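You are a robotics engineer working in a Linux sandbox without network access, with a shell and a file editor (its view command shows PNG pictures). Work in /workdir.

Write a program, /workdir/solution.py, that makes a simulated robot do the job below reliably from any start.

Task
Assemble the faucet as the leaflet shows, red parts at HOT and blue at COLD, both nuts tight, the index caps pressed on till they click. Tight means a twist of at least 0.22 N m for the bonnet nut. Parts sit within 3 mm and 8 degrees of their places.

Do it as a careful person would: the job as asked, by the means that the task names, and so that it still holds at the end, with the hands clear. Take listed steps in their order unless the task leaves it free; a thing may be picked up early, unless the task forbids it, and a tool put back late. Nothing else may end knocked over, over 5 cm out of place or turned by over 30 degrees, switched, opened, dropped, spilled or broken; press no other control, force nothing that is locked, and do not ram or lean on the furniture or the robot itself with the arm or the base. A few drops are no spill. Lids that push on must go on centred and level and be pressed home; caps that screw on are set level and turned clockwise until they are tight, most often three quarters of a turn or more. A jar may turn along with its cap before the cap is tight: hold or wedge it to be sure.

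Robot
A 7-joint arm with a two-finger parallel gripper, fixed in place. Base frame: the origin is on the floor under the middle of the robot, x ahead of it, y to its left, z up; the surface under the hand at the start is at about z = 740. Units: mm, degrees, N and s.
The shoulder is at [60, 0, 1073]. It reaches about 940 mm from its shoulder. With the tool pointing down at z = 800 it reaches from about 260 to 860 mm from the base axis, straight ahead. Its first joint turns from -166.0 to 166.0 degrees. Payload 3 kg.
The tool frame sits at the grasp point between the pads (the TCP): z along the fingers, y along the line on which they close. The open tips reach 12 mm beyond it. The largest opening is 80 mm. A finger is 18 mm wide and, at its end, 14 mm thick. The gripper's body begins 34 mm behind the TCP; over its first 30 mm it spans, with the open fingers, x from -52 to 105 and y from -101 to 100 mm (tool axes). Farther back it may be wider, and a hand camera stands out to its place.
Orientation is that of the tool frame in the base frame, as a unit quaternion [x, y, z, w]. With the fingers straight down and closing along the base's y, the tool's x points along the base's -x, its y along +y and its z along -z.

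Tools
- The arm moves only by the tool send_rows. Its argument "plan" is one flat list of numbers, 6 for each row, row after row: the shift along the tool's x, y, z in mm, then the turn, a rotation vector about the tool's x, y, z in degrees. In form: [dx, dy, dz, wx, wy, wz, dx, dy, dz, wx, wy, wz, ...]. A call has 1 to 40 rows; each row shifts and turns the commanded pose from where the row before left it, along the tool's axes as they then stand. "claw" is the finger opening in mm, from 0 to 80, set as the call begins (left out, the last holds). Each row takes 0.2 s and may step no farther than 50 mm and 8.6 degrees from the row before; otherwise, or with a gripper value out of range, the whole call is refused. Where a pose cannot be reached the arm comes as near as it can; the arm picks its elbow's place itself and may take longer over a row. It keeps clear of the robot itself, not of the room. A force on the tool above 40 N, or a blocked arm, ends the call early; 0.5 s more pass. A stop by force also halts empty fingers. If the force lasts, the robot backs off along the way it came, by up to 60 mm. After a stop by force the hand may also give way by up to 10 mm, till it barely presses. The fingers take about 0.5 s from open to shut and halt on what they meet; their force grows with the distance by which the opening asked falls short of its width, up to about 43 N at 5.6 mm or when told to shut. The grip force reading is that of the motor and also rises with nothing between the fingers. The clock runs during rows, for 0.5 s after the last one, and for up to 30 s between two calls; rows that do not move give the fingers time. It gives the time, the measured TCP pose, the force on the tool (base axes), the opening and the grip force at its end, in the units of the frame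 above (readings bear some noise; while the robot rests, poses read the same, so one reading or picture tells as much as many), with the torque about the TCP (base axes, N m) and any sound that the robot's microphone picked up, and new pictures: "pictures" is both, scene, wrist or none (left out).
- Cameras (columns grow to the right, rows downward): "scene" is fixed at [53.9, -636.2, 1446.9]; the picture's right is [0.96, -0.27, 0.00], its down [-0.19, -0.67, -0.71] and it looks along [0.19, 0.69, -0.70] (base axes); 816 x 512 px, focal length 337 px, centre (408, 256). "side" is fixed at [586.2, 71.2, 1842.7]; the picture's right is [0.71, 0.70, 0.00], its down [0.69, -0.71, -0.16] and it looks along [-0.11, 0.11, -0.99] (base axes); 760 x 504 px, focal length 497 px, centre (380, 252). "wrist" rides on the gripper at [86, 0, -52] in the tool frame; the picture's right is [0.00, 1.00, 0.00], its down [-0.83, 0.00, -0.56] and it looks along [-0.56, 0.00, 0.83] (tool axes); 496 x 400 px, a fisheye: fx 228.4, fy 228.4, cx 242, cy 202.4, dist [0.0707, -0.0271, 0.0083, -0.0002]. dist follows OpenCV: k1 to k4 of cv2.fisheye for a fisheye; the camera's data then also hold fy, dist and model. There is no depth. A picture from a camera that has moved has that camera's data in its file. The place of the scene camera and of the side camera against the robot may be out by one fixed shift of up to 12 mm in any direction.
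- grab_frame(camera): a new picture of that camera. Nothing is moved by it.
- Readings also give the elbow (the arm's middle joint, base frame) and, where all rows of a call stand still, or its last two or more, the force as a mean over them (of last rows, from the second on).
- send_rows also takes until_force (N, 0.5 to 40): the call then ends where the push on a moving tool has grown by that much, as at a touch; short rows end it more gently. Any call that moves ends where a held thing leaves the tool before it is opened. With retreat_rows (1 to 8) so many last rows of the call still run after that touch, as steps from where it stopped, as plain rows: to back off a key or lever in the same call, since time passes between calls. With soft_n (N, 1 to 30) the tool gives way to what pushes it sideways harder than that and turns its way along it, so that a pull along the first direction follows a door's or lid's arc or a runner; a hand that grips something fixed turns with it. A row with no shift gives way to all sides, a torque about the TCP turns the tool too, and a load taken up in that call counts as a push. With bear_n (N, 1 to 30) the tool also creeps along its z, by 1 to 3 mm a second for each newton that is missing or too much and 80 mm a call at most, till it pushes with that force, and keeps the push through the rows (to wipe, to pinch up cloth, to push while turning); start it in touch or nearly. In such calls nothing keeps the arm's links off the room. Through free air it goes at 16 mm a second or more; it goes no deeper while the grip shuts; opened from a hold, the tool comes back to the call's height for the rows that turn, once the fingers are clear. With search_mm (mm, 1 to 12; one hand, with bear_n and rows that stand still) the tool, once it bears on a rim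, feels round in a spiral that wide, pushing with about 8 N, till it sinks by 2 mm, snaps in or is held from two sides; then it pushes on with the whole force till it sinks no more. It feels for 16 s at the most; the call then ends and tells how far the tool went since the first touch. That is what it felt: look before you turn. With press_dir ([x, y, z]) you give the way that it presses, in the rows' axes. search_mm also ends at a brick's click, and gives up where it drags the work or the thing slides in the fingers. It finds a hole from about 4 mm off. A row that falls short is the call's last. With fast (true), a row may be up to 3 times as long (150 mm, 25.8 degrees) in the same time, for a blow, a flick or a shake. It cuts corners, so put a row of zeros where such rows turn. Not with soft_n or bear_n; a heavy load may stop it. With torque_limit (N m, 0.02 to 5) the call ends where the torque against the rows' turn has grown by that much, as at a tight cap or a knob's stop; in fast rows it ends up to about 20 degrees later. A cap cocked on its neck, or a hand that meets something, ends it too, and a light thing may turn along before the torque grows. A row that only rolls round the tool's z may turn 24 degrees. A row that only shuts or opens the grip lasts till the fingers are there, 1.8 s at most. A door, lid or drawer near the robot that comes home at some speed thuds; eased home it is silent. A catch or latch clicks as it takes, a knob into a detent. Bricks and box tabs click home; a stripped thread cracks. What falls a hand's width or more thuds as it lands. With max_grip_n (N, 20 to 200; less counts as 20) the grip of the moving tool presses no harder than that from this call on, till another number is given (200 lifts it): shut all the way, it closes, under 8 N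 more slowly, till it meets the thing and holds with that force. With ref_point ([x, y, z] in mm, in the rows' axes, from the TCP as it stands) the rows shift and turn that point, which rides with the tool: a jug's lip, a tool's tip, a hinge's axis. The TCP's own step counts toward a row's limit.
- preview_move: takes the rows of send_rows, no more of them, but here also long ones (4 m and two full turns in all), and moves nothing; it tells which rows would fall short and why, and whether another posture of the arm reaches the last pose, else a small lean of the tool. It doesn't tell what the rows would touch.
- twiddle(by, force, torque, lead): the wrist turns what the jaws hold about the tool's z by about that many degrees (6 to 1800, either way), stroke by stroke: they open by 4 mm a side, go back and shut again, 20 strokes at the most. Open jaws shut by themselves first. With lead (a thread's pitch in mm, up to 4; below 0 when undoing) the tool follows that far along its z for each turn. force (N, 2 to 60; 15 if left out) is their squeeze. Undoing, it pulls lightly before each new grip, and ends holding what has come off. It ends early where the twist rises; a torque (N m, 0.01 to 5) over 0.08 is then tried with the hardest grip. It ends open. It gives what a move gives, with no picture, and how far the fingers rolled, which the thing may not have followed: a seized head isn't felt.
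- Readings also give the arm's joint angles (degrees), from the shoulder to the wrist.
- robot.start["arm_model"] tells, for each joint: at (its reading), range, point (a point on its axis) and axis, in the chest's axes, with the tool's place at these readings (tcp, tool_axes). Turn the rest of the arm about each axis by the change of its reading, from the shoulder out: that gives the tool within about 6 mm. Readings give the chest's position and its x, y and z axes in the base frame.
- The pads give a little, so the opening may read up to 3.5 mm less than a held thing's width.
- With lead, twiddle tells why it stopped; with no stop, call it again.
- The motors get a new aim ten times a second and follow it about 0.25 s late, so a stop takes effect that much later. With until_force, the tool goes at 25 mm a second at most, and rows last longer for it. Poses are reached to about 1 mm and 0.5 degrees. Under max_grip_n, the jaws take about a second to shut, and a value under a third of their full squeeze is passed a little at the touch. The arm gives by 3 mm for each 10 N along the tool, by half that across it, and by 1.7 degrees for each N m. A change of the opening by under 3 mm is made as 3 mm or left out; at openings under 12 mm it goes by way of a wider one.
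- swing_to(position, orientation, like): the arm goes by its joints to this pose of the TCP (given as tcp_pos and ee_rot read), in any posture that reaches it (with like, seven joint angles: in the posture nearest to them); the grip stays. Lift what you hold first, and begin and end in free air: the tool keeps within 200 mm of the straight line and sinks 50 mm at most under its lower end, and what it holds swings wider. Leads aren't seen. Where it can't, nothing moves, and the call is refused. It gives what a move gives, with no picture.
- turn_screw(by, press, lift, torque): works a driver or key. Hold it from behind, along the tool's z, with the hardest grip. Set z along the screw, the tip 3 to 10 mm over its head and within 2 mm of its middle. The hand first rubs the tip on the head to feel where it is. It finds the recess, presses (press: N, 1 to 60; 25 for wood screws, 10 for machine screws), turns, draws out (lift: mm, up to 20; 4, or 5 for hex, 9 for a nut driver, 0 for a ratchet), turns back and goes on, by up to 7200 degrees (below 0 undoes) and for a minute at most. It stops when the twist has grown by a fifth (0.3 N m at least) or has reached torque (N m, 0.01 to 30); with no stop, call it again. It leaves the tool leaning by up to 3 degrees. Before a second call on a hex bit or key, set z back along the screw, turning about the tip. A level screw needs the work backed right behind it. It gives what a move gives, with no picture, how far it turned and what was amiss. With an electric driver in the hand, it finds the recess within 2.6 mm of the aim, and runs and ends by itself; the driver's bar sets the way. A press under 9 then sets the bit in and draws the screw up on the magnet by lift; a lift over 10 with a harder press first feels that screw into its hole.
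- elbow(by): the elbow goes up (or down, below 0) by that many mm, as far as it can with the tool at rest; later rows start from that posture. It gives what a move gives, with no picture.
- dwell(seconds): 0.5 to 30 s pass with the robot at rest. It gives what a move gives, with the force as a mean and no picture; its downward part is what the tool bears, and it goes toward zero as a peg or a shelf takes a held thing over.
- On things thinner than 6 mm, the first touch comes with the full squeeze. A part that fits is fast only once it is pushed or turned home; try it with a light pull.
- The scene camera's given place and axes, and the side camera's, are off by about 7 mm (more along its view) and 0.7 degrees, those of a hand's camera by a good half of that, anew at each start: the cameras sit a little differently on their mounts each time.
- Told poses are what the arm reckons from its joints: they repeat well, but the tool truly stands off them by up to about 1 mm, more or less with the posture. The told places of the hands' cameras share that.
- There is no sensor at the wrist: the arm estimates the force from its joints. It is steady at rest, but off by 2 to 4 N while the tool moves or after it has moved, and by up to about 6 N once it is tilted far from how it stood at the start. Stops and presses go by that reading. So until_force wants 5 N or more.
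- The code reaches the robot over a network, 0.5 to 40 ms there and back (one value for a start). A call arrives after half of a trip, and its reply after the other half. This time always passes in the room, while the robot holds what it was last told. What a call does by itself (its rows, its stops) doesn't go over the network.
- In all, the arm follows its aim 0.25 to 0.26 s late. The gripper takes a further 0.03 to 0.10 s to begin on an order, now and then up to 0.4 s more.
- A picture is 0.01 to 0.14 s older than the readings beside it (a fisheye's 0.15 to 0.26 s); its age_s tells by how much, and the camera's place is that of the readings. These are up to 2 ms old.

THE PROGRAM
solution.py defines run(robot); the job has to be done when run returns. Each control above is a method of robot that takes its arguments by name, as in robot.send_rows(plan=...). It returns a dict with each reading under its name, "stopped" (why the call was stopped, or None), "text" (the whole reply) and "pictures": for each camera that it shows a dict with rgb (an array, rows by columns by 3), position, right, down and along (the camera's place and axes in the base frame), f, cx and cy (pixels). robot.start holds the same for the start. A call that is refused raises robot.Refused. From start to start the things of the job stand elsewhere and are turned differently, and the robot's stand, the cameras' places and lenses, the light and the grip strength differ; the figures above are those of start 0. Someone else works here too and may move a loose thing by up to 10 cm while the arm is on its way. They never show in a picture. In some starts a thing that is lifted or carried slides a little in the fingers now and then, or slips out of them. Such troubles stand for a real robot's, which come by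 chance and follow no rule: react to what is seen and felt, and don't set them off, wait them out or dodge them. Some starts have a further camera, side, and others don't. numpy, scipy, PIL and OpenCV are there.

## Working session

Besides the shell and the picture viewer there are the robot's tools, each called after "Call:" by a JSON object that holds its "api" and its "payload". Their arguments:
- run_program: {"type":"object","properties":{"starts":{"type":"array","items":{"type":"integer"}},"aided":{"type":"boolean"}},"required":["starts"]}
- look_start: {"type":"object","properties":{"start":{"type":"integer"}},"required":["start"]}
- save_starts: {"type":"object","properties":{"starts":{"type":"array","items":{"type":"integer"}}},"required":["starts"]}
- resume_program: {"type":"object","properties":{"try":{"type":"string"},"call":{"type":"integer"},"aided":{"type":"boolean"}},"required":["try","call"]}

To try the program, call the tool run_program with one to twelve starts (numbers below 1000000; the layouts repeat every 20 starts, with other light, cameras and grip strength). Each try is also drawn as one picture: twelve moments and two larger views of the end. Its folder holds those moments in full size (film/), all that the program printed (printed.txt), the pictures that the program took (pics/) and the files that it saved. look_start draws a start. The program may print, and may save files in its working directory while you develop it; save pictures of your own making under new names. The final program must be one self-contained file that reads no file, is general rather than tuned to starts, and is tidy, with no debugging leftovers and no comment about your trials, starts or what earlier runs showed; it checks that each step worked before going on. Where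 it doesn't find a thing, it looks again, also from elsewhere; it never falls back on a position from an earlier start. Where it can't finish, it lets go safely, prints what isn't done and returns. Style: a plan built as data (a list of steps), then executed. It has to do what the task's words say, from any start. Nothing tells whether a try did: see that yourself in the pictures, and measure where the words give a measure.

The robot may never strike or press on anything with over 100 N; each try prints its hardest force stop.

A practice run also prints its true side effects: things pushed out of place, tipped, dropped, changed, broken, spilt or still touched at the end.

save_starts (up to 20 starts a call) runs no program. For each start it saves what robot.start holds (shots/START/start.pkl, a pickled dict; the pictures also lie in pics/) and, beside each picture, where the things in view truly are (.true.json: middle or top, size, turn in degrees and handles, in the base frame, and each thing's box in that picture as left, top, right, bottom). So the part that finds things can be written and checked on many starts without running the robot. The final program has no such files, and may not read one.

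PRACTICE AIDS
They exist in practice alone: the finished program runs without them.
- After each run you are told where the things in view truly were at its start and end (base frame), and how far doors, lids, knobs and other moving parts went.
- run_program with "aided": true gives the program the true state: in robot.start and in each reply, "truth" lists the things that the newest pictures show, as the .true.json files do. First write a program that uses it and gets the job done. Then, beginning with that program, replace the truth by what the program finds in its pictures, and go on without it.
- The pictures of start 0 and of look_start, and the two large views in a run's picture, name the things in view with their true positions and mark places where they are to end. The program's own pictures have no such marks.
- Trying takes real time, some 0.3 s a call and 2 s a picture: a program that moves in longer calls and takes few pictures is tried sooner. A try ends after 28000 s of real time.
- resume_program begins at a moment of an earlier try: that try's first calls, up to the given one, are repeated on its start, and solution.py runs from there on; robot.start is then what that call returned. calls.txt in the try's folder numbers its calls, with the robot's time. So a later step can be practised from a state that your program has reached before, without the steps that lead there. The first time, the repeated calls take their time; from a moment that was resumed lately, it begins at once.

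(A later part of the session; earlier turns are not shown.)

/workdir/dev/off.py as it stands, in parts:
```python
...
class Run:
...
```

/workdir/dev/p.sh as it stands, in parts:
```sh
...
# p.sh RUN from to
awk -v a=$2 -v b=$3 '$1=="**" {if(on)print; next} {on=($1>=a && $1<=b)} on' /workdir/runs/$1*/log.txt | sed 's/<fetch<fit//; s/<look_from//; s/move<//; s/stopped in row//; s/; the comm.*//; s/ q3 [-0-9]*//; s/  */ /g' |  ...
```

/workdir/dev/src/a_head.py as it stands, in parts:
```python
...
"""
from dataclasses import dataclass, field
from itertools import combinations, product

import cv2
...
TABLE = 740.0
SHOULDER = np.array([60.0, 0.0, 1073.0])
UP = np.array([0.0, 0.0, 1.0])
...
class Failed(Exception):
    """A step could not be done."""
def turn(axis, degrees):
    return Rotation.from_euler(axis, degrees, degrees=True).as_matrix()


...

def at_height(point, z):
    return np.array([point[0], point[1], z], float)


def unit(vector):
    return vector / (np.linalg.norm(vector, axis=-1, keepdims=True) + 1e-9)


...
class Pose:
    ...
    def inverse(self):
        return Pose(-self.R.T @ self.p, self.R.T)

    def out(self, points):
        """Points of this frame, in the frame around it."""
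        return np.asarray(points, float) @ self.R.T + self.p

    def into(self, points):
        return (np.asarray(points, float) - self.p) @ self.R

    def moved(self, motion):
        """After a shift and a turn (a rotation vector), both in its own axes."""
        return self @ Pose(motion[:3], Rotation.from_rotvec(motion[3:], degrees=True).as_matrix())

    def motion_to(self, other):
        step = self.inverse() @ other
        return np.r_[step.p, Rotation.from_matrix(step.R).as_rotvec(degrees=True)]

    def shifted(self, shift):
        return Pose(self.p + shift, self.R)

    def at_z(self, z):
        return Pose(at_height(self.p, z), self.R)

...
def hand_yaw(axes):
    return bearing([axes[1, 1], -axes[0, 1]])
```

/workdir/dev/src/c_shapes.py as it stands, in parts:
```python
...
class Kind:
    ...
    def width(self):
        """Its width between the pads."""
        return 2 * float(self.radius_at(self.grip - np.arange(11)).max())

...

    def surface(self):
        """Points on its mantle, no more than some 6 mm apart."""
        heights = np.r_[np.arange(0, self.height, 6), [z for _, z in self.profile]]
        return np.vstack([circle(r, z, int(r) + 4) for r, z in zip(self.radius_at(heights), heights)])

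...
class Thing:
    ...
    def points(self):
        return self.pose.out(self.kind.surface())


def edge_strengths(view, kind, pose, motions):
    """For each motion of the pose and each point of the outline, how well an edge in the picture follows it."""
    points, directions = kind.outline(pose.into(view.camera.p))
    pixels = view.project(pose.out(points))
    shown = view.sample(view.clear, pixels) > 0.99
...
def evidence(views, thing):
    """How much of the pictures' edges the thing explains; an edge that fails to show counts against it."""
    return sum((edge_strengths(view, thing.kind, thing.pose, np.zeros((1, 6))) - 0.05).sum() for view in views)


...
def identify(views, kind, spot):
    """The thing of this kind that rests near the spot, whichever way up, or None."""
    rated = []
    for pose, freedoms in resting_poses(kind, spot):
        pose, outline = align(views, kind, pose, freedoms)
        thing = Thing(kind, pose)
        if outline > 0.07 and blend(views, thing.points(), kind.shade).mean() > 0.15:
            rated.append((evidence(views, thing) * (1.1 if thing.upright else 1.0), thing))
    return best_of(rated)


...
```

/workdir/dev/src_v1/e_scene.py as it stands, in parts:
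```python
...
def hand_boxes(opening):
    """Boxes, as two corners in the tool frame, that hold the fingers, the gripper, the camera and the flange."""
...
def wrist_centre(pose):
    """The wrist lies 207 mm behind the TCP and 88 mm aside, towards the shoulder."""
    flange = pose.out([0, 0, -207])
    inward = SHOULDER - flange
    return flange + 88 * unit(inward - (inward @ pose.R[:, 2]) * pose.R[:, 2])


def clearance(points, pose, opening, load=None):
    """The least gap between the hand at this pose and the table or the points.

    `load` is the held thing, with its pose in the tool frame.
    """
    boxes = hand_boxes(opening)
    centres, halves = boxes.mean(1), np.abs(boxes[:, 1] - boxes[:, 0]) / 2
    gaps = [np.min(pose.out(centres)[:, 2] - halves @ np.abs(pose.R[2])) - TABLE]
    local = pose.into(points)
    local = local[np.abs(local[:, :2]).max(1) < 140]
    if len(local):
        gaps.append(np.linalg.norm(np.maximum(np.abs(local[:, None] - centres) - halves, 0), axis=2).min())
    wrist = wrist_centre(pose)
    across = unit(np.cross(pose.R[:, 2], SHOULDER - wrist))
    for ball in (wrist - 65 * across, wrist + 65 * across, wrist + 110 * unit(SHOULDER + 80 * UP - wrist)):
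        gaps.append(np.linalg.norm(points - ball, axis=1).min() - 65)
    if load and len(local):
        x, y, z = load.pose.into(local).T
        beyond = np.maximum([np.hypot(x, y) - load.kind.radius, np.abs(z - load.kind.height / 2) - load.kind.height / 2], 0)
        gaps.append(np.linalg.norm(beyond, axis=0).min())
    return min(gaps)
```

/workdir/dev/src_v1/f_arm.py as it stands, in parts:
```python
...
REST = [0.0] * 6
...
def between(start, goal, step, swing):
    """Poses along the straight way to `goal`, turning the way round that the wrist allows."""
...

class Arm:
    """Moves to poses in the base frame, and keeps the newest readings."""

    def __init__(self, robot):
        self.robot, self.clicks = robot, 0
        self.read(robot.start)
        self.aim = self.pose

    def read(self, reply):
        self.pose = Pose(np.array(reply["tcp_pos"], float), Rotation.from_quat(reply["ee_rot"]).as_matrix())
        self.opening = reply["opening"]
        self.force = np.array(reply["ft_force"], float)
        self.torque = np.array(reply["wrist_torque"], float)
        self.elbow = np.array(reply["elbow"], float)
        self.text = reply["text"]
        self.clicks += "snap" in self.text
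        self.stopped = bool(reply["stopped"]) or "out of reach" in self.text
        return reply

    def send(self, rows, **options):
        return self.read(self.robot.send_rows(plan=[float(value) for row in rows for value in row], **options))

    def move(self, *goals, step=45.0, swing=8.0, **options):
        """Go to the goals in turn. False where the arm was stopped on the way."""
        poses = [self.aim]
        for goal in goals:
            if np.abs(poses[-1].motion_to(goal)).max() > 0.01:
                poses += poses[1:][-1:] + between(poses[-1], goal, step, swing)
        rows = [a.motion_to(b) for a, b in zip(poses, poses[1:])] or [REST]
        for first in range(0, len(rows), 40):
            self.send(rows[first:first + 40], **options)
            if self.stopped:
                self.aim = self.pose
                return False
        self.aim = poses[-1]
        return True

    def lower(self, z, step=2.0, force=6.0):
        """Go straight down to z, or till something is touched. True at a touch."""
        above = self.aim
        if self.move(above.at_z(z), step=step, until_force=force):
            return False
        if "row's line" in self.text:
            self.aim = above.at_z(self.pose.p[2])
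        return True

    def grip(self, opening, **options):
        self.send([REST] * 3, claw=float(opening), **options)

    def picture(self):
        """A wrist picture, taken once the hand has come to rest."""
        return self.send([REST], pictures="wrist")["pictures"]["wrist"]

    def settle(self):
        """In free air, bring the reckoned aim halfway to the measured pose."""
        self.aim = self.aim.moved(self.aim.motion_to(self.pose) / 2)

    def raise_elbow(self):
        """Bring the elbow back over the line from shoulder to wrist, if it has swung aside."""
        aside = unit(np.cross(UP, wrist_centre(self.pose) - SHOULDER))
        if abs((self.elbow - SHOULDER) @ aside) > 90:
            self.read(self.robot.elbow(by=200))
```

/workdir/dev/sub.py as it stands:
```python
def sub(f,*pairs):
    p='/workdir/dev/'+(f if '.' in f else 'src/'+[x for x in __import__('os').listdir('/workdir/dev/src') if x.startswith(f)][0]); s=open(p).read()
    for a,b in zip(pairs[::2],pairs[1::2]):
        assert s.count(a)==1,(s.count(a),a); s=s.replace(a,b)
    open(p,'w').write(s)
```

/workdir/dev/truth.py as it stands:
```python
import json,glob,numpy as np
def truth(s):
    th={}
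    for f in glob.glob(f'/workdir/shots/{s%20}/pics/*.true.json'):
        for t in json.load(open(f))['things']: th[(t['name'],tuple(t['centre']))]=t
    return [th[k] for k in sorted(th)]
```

```bash
cd /workdir/dev && for r in /workdir/runs/022_*; do echo "$(basename $r) grip $(grep -m1 'grip<pick' $r/log.txt | grep -o 'o [0-9.]*/[0-9]*') $(grep '^\*\* nut' $r/log.txt | tr '\n' ' ')"; done; grep tighten /workdir/runs/022_start48/log.txt | tail -28 | sed 's/stopped in row//; s/ q3 [-0-9]*//; s/  */ /g' | cut -c1-190; grep -h press /workdir/runs/022_start4[04]/log.txt | sed 's/stopped in row//; s/ q3 [-0-9]*//; s/  */ /g' | cut -c1-170 | head -24
```

```text
022_start40 grip o 7.3/26 ** nut 1264 2 ** nut 1129 2 
022_start41 grip o 7.3/43 ** nut 1115 2 ** nut 1128 2 
022_start42 grip o 7.3/28 ** nut 1108 2 ** nut 1224 2 
022_start44 grip o 7.3/28 ** nut 1131 2 ** nut 1301 2 
022_start46 grip o 7.3/23 ** nut 1275 2 ** nut 1355 2 
022_start47 grip o 7.3/26 ** nut 1117 2 ** nut 1126 2 
022_start48 grip o 7.3/26 ** nut 1122 2 ** nut 1795 2 
022_start49 grip o 7.2/25 ** nut 1332 2 ** nut 1116 2 
022_start52 grip o 7.2/33 ** nut 1110 2 ** nut 1131 2 
022_start53 grip o 7.2/33 ** nut 1150 2 ** nut 1132 2 
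133 257.2 grip<tighten [390.4 444.1 818.6] tw 170 ln 0 o 36.1/26 F [ 0.5 -3.9 1.2] Tz 0.19 
134 260.4 move<tighten [390.2 444.9 818.9] tw 89 ln 0 o 35.8/25 F [ 4.2 -0.7 -0.4] Tz 0.10 10: the torque grew by the amount asked
135 261.7 grip<tighten [390.3 444.9 818.9] tw 89 ln 0 o 46.8/0 F [ 2.5 -0.5 -0.7] Tz 0.15 
136 263.2 move<tighten [389.6 444.7 819.1] tw 170 ln 0 o 46.8/0 F [ 0.8 -1.1 -0.4] Tz 0.15 
137 264.6 grip<tighten [390.3 444.1 819.1] tw 170 ln 0 o 36.1/26 F [ 0. -3.6 1.2] Tz 0.16 
138 271.7 move<tighten [390.1 444.6 819.7] tw -39 ln 0 o 36.1/26 F [ 1.1 -2.4 1.5] Tz 0.33 
139 273.0 grip<tighten [390.1 445.8 819.7] tw -40 ln 0 o 46.2/0 F [ 1.2 -0.9 0.3] Tz 0.07 
140 275.9 move<tighten [390.1 444.7 820. ] tw 170 ln 0 o 46.2/0 F [ 1.2 -1.7 0.2] Tz 0.03 
141 277.2 grip<tighten [390.4 444.3 819.3] tw 170 ln 0 o 36.1/26 F [ 2.9 -3.4 1. ] Tz 0.00 
142 283.9 move<tighten [390.1 444.6 820.1] tw -40 ln 0 o 36.1/26 F [ 1.8 -3.5 0.7] Tz 0.34 
143 285.2 grip<tighten [389.8 444.8 820. ] tw -40 ln 0 o 46.2/0 F [ 1.8 -1. -0.5] Tz 0.12 
144 287.9 move<tighten [389.3 445. 819.1] tw 170 ln 0 o 46.2/0 F [ 1.7 -1.6 -0.7] Tz 0.08 
145 289.3 grip<tighten [390.1 444. 819.6] tw 170 ln 0 o 36.1/26 F [ 2.4 -3. 0.6] Tz 0.25 
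146 290.5 move<tighten [390.1 444.2 819.8] tw 148 ln 0 o 35.6/26 F [ 1.9 -0.9 0.6] Tz 0.06 4: the torque grew by the amount asked
147 291.8 grip<tighten [390.1 444.2 819.8] tw 148 ln 0 o 46.5/0 F [ 1.4 0.6 -0.3] Tz 0.08 
148 292.8 move<tighten [390.5 445.7 819.4] tw 170 ln 0 o 46.5/0 F [ 0.4 -0.1 0.3] Tz 0.10 
149 294.1 grip<tighten [391.1 444.9 819.3] tw 170 ln 0 o 36.1/26 F [ 1.6 -2.5 0.8] Tz -0.04 
150 299.7 move<tighten [390.6 445.2 819.4] tw 30 ln 0 o 35.3/26 F [ 1.1 -2.7 0.9] Tz 0.27 16: the torque grew by the amount asked
151 301.0 grip<tighten [390.6 445.2 819.4] tw 30 ln 0 o 46.2/0 F [ 0.8 -1.3 0.9] Tz 0.19 
152 303.1 move<tighten [390.5 445.5 819.4] tw 170 ln 0 o 46.2/0 F [ 1.7 -1.8 0.9] Tz 0.05 
153 304.4 grip<tighten [391.1 445. 819.2] tw 170 ln 0 o 36.1/26 F [ 3.5 -5. 1.6] Tz 0.04 
154 305.7 move<tighten [391.2 444.8 819.1] tw 150 ln 0 o 35.3/25 F [ 1.1 -3.2 1.1] Tz 0.32 3: the torque grew by the amount asked
155 306.8 grip<tighten [391.2 444.8 819.1] tw 150 ln 0 o 46.2/0 F [ 0.7 -3.3 1.1] Tz 0.18 
156 307.7 move<tighten [390.3 445.5 819.5] tw 170 ln 0 o 46.2/0 F [-0.5 -0.8 1.6] Tz 0.15 
157 309.0 grip<tighten [391. 445. 819.4] tw 170 ln 0 o 36.1/26 F [ 3.1 -1.9 1. ] Tz 0.24 
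158 310.6 move<tighten [390.1 444.2 819.4] tw 151 ln 0 o 35.3/24 F [ 0. -4.3 0.4] Tz 0.06 4: the torque grew by the amount asked
159 311.9 grip<tighten [390.1 444.2 819.4] tw 151 ln 0 o 46.2/0 F [-0.1 -2.6 -0.4] Tz 0.05 
160 312.9 move<tighten [390. 444.6 883.7] tw 151 ln 0 o 46.2/0 F [ 1. -0.5 0.9] Tz 0.07 
227 429.2 move<travel<press [589.3 240. 884.8] tw 75 ln 0 o 0.0/20 F [ 0.3 0.2 -1.8] Tz -0.05 
228 431.4 move<lower<press [589.9 240.6 872.6] tw 75 ln 0 o 0.0/20 F [ 0.2 -2. -1. ] Tz -0.03 8: touch
229 432.3 move<press [590.1 240.7 872.5] tw 75 ln 0 o 0.0/21 F [-0.6 -2.3 2.8] Tz -0.02 
230 433.3 move<press [590.1 240.7 872.4] tw 75 ln 0 o 0.0/20 F [ 0. -2.2 6.4] Tz -0.02 
231 434.2 move<press [590.3 240.8 872.3] tw 75 ln 0 o 0.0/20 F [-1.1 -2.7 10.5] Tz -0.03 
232 435.1 move<press [590.1 240.8 871.4] tw 75 ln 0 o 0.0/20 F [-3.6 -3.6 14.1] Tz -0.02 heard: snap
233 435.9 move<press [588.9 240.3 886.7] tw 75 ln 0 o 0.0/21 F [ 0.2 -1. -2.4] Tz -0.03 
264 478.8 move<travel<press [590. 138.2 885.5] tw 66 ln 0 o 0.0/18 F [ 0.2 -0.6 -1.7] Tz 0.01 
265 481.0 move<lower<press [590.3 138.7 872.7] tw 66 ln 0 o 0.0/18 F [-0.3 -2. -0.5] Tz 0.07 heard: snap| 9: touch
266 481.8 move<press [589.9 138.5 886.9] tw 66 ln 0 o 0.0/18 F [-1.1 -0.3 -2.9] Tz -0.06 
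250 476.8 move<travel<press [740.6 91.4 884.8] tw 62 ln 0 o 0.0/21 F [ 1.3 1.3 -0.4] Tz -0.08 
251 479.0 move<lower<press [740.7 91.2 873.2] tw 62 ln 0 o 0.0/21 F [ 1. -0.5 0. ] Tz 0.06 heard: snap| 8: touch
252 479.7 move<press [740.7 91.3 886.5] tw 62 ln 0 o 0.0/21 F [ 0.2 0.9 -1.2] Tz 0.04 
268 505.1 move<travel<press [740.6 -10.3 884.8] tw 71 ln 0 o 0.0/20 F [ 1.4 1.4 -1.4] Tz -0.03 
269 507.3 move<lower<press [740.8 -10.4 873.3] tw 71 ln 0 o 0.0/20 F [ 0.2 1.5 -0.7] Tz -0.01 heard: snap| 8: touch
270 508.0 move<press [740.5 -10.1 886.5] tw 71 ln 0 o 0.0/20 F [-0.4 -0.6 -1.3] Tz -0.11 
```

```bash
cd /workdir/dev && cat > t24.py <<'E'
from off import *
import sys
for n in sorted(glob.glob('/workdir/runs/%s_*'%sys.argv[1])):
    r=Run(n); out=[]; prev=None; tot=0; L=[]
    g=[l for l in open(n+'/log.txt') if 'grip<tighten' in l]
    grip=g[0].split(' o ')[1].split()[0] if g else ''
    for i,c in enumerate(r.calls):
        if 'tighten' in c['st'] and c['st'][0] in('move',) and c['opening']<38 and c['truth']:
            ts=[t for t in c['truth'] if t['name']=='bonnet nut']; 
            t=min(ts,key=lambda t:np.linalg.norm((t['centre']-c['p'])[:2]))
            t0=min([t for t in r.calls[i-1]['truth'] if t['name']=='bonnet nut'],key=lambda t:np.linalg.norm((t['centre']-c['p'])[:2]))
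            d=(t0['yaw']-t['yaw']+30)%360-30
            hand=(hand_yaw(r.calls[i-1]['R'])-hand_yaw(c['R'])+30)%360-30
            L.append('%.0f/%.0f%s'%(d,hand,'T' if any('torque grew' in e for e in c['text']) else '')); tot+=d; z=t['centre'][2]
        elif 'tighten' not in c['st'] and L:
            print(n[-2:],grip,'tot %.0f z %.1f'%(tot,z),*L[4:]); L=[]; tot=0
E
python t24.py 022; python -c "
from off import *
r=Run('022_start46'); print([t for t in r.calls[-1]['truth'] if t['name']=='bonnet nut'][:1])"; ls /workdir/runs/022_start46; 
```

```text
40 35.0/26 tot 1101 z 805.0 210/210 48/48T 2/117T 0/22T 0/26T
40 35.0/26 tot 1101 z 805.0 210/210 52/53T 1/24T
41 36.0/33 tot 1101 z 805.0 210/210 37/43T 12/10T
41 36.0/33 tot 1102 z 805.0 210/210 48/56T 3/0T
42 35.9/28 tot 1092 z 805.0 211/211 36/36T 1/9T
42 35.9/28 tot 1096 z 805.0 210/210 47/48T 0/83T 1/23T 0/20T
44 36.1/28 tot 1100 z 805.0 210/210 49/59T 2/2T
44 36.1/28 tot 1096 z 805.0 210/210 45/210 0/3T 0/3T
46 35.4/23 tot 1095 z 805.0 210/210 43/46T 1/109T 0/49T 0/18T
46 35.4/23 tot 1099 z 805.0 210/210 45/55T 3/210 1/1T 0/4T
47 36.0/26 tot 1098 z 805.0 211/211 42/45T 4/8T
47 36.0/26 tot 1098 z 805.0 210/210 54/55T -1/3T
48 35.3/26 tot 1100 z 805.0 210/210 48/49T 0/21T
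48 35.3/26 tot 1100 z 805.0 210/210 46/43T 0/81T 2/210 1/210 0/22T 1/140T 0/20T 0/19T
49 36.2/25 tot 1099 z 805.0 211/210 44/57T 3/185T 0/4T 0/3T
49 36.2/25 tot 1094 z 805.0 210/210 39/46T 0/15T
52 35.2/33 tot 1099 z 805.0 210/210 39/39T 8/17T
52 35.2/33 tot 1098 z 805.0 211/210 44/60T 4/4T
53 35.0/33 tot 1100 z 805.0 210/210 46/46T 5/54T
53 35.0/33 tot 1097 z 805.0 210/210 45/62T 3/4T
[{'name': 'bonnet nut', 'centre': [390.0, 586.0, 805.0], 'size': [37.0, 37.0, 20.0], 'yaw': 156.0, 'tilt': 0, 'foot_top_z': [795.0, 815.0]}]
calls.txt
film
film.png
log.pkl
log.txt
pics
printed.txt
solution.py
```

```bash
cd /workdir/dev && python - <<'E'
from sub import sub
sub('a','from dataclasses import dataclass, field\n','from dataclasses import dataclass, field\nfrom functools import lru_cache\n',
'''def at_height(point, z):''','''def heading(yaw):
    return turn("z", yaw)[:, 0]


def at_height(point, z):''')
sub('c','''    def surface(self):''','''    @lru_cache(maxsize=None)
    def surface(self):''',
'''        return self.pose.out(self.kind.surface())
''','''        return self.pose.out(self.kind.surface())

    def gap(self, points):
        """How far the points stay from the cylinder round it; below 0 where one is inside."""
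        x, y, z = self.pose.into(points).T
        return np.maximum(np.hypot(x, y) - self.kind.radius, np.abs(z - self.kind.height / 2) - self.kind.height / 2).min()
''',
'''kind.shade).mean() > 0.15:
            rated.append((evidence(views, thing) * (1.1 if thing.upright else 1.0), thing))''',
'''kind.shade).mean() > 0.08:
            rated.append((evidence(views, thing) * (1.15 if thing.upright else 1.0), thing))''')
s=open('src/e_scene.py').read()
i=s.index('def clearance')
s=s[:i]+'''def headroom(pose, opening):
    """The height of the hand's lowest point over the table."""
    boxes = hand_boxes(opening)
    return np.min(pose.out(boxes.mean(1))[:, 2] - np.abs(boxes[:, 1] - boxes[:, 0]) @ np.abs(pose.R[2]) / 2) - TABLE


def clearance(points, pose, opening):
    """The least gap between the points and the hand or the wrist; 0 where the hand would graze the table."""
    if headroom(pose, opening) < 2:
        return 0.0
    wrist = wrist_centre(pose)
    across = unit(np.cross(pose.R[:, 2], SHOULDER - wrist))
    balls = wrist - 65 * across, wrist + 65 * across, wrist + 110 * unit(SHOULDER + 80 * UP - wrist)
    gap = min(np.linalg.norm(points - ball, axis=1).min() for ball in balls) - 65
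    boxes, local = hand_boxes(opening), pose.into(points)
    local = local[np.abs(local[:, :2]).max(1) < 140, None]
    beyond = np.maximum(np.abs(local - boxes.mean(1)) - np.abs(boxes[:, 1] - boxes[:, 0]) / 2, 0)
    return np.linalg.norm(beyond, axis=2).min(initial=gap)
'''
open('src/e_scene.py','w').write(s)

s=open('src/f_arm.py').read()
i=s.index('class Arm')
s=s[:i]+'''class Arm:
    """Moves to poses in the base frame, keeps the newest readings, and keeps track of what it holds."""

    def __init__(self, robot):
        self.robot, self.clicks = robot, 0
        self.held = None
        self.hold = None  # the held thing's pose in the tool frame
        self.read(robot.start)
        self.aim = self.pose

    def read(self, reply):
        self.pose = Pose(np.array(reply["tcp_pos"], float), Rotation.from_quat(reply["ee_rot"]).as_matrix())
        self.opening = reply["opening"]
        self.force = np.array(reply["ft_force"], float)
        self.elbow = np.array(reply["elbow"], float)
        self.text = reply["text"]
        self.clicks += "snap" in self.text
        self.stopped = bool(reply["stopped"]) or "out of reach" in self.text
        if self.stopped:
            self.aim = self.pose
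        if self.held:
            self.held.pose = self.pose @ self.hold
            if self.opening < self.held.kind.width / 2:
                thing, self.held, self.aim = self.held, None, self.pose
                thing.pose = Pose(at_height(thing.hub, TABLE))
                raise Failed(f"the {thing.kind.name} slipped out of the fingers")
        return reply

    def send(self, rows, **options):
        return self.read(self.robot.send_rows(plan=[float(value) for row in rows for value in row], **options))

    def move(self, *goals, step=45.0, swing=8.0, **options):
        """Go to the goals in turn. False where the arm was stopped on the way."""
        poses = [self.aim]
        for goal in goals:
            if np.abs(poses[-1].motion_to(goal)).max() > 0.01:
                poses += poses[1:][-1:] + between(poses[-1], goal, step, swing)
        rows = [a.motion_to(b) for a, b in zip(poses, poses[1:])] or [REST]
        for done in range(0, len(rows), 40):
            self.send(rows[done:done + 40], **options)
            if self.stopped:
                return False
        self.aim = poses[-1]
        return True

    def lift(self, rise, **options):
        return self.move(self.aim.shifted(rise * UP), step=15, **options)

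    def lower(self, z, step=2.0, force=6.0):
        """Go straight down to z, or till something is touched. True at a touch."""
        above = self.aim
        if self.move(above.at_z(z), step=step, until_force=force):
            return False
        if "row's line" in self.text:
            self.aim = above.at_z(self.pose.p[2])
        return True

    def feel_down(self, force, reach):
        """Bear straight down, and feel round for an opening."""
        self.send([REST] * 2, bear_n=force, search_mm=reach, press_dir=[float(value) for value in -self.aim.R[2]])
        self.aim = self.pose

    def shut(self, width):
        """Shut the fingers with their full force. True where they halt on something of this width."""
        self.send([REST] * 3, claw=0, max_grip_n=200)
        return abs(self.opening - width + 1) < 4

    def open(self, opening):
        """Let go. A jolt may halt the fingers, so they are asked again till they are open."""
        self.held = None
        for _ in range(4):
            self.send([REST] * 3, claw=float(opening))
            if self.opening > opening - 3.5:
                return
        raise Failed("the fingers do not open")

    def take(self, thing, level):
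        """Note that the thing is held at this level of its axis, which the pads bring into their middle plane."""
        found = self.pose.inverse() @ thing.pose
        axes = turn("y", np.degrees(np.arctan2(found.R[0, 2], found.R[2, 2])))
        self.held, self.hold = thing, Pose(found.out([0, 0, level]) * [1, 0, 1] - level * axes[:, 2], axes)

    def picture(self):
        """A wrist picture, taken once the hand has come to rest."""
        return self.send([REST], pictures="wrist")["pictures"]["wrist"]

    def settle(self):
        """In free air, bring the reckoned aim halfway to the measured pose."""
        self.aim = self.aim.moved(self.aim.motion_to(self.pose) / 2)

    def raise_elbow(self):
        """Bring the elbow back over the line from shoulder to wrist, if it has swung aside."""
        aside = unit(np.cross(UP, wrist_centre(self.pose) - SHOULDER))
        if abs((self.elbow - SHOULDER) @ aside) > 90:
            self.read(self.robot.elbow(by=200))
'''
open('src/f_arm.py','w').write(s)
E
grep -h "left the tool" /workdir/runs/*/log.txt | head -3 | cut -c1-260; grep -h "tighten" /workdir/runs/022_start41/log.txt | head -12 | cut -c1-150
```

```text
270 495.4 move<travel<set_down<fetch<fit [308.7 389.6 854.6] tw 73 ln 25 o 0.0/22 F [ 0.3 -0.6 -1.1] Tz 0.06 q3 16 held blue cap off [39.1 -0.3 86.1] tilt 0 stopped in row 3: the held thing left the tool
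111 218.8 move<pick<fetch<fit [676.9 356.8 809.2] tw 80 ln 0 o 0.0/22 F [ 0.8  0.7 -0.3] Tz -0.06 q3 12 held bonnet nut off [ 1.6  1.6 45. ] tilt 0 stopped in row 3: the held thing left the tool
68 105.8 move [684.8 556.4 889.8] tw 128 ln 45 o 0.0/25 F [ 0.6  1.9 -0.7] Tz -0.20 q3 -24  stopped in row 3: the held thing left the tool
61 107.9 move<travel<tighten [590.6 -60.2 859.5] tw 170 ln 0 o 47.9/0 F [-1.8  0.   2.5] Tz 0.00 q3 29  
62 110.4 move<lower<tighten [590.3 -60.  819.6] tw 170 ln 0 o 47.9/0 F [-1.9 -0.3  2.1] Tz 0.07 q3 25  
63 111.1 move<tighten [590.2 -60.1 819.7] tw 170 ln 0 o 47.9/0 F [-1.9 -0.3  2.2] Tz 0.11 q3 25  
64 112.6 grip<tighten [590.4 -59.6 819.8] tw 170 ln 0 o 36.0/33 F [-1.5  0.   1.6] Tz 0.07 q3 25  
65 117.4 move<tighten [589.4 -59.2 818.8] tw -41 ln 0 o 36.0/34 F [-3.8  0.9  2.3] Tz 0.01 q3 -13  
66 118.7 grip<tighten [589.9 -60.  818.9] tw -40 ln 0 o 45.9/0 F [-2.1 -0.4  2.8] Tz 0.01 q3 -13  
67 121.4 move<tighten [590.2 -59.8 819.3] tw 170 ln 0 o 45.9/0 F [-3.6  0.   0.1] Tz -0.04 q3 27  
68 122.9 grip<tighten [590.2 -59.6 819.3] tw 170 ln 0 o 36.0/34 F [-3.5 -0.4  0.7] Tz -0.06 q3 27  
69 128.8 move<tighten [589.5 -59.3 818.4] tw -40 ln 0 o 36.0/34 F [-1.9  3.1  0.7] Tz -0.07 q3 -12  
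70 130.2 grip<tighten [589.9 -60.  819.5] tw -40 ln 0 o 45.9/0 F [-0.6 -0.6  0.8] Tz -0.08 q3 -12  
71 132.9 move<tighten [590.2 -60.3 819. ] tw 171 ln 0 o 45.9/0 F [-1.3  0.7  1.9] Tz -0.06 q3 26  
72 134.4 grip<tighten [590.6 -59.8 819. ] tw 170 ln 0 o 36.0/34 F [1.1 1.4 2.6] Tz -0.05 q3 26  
```

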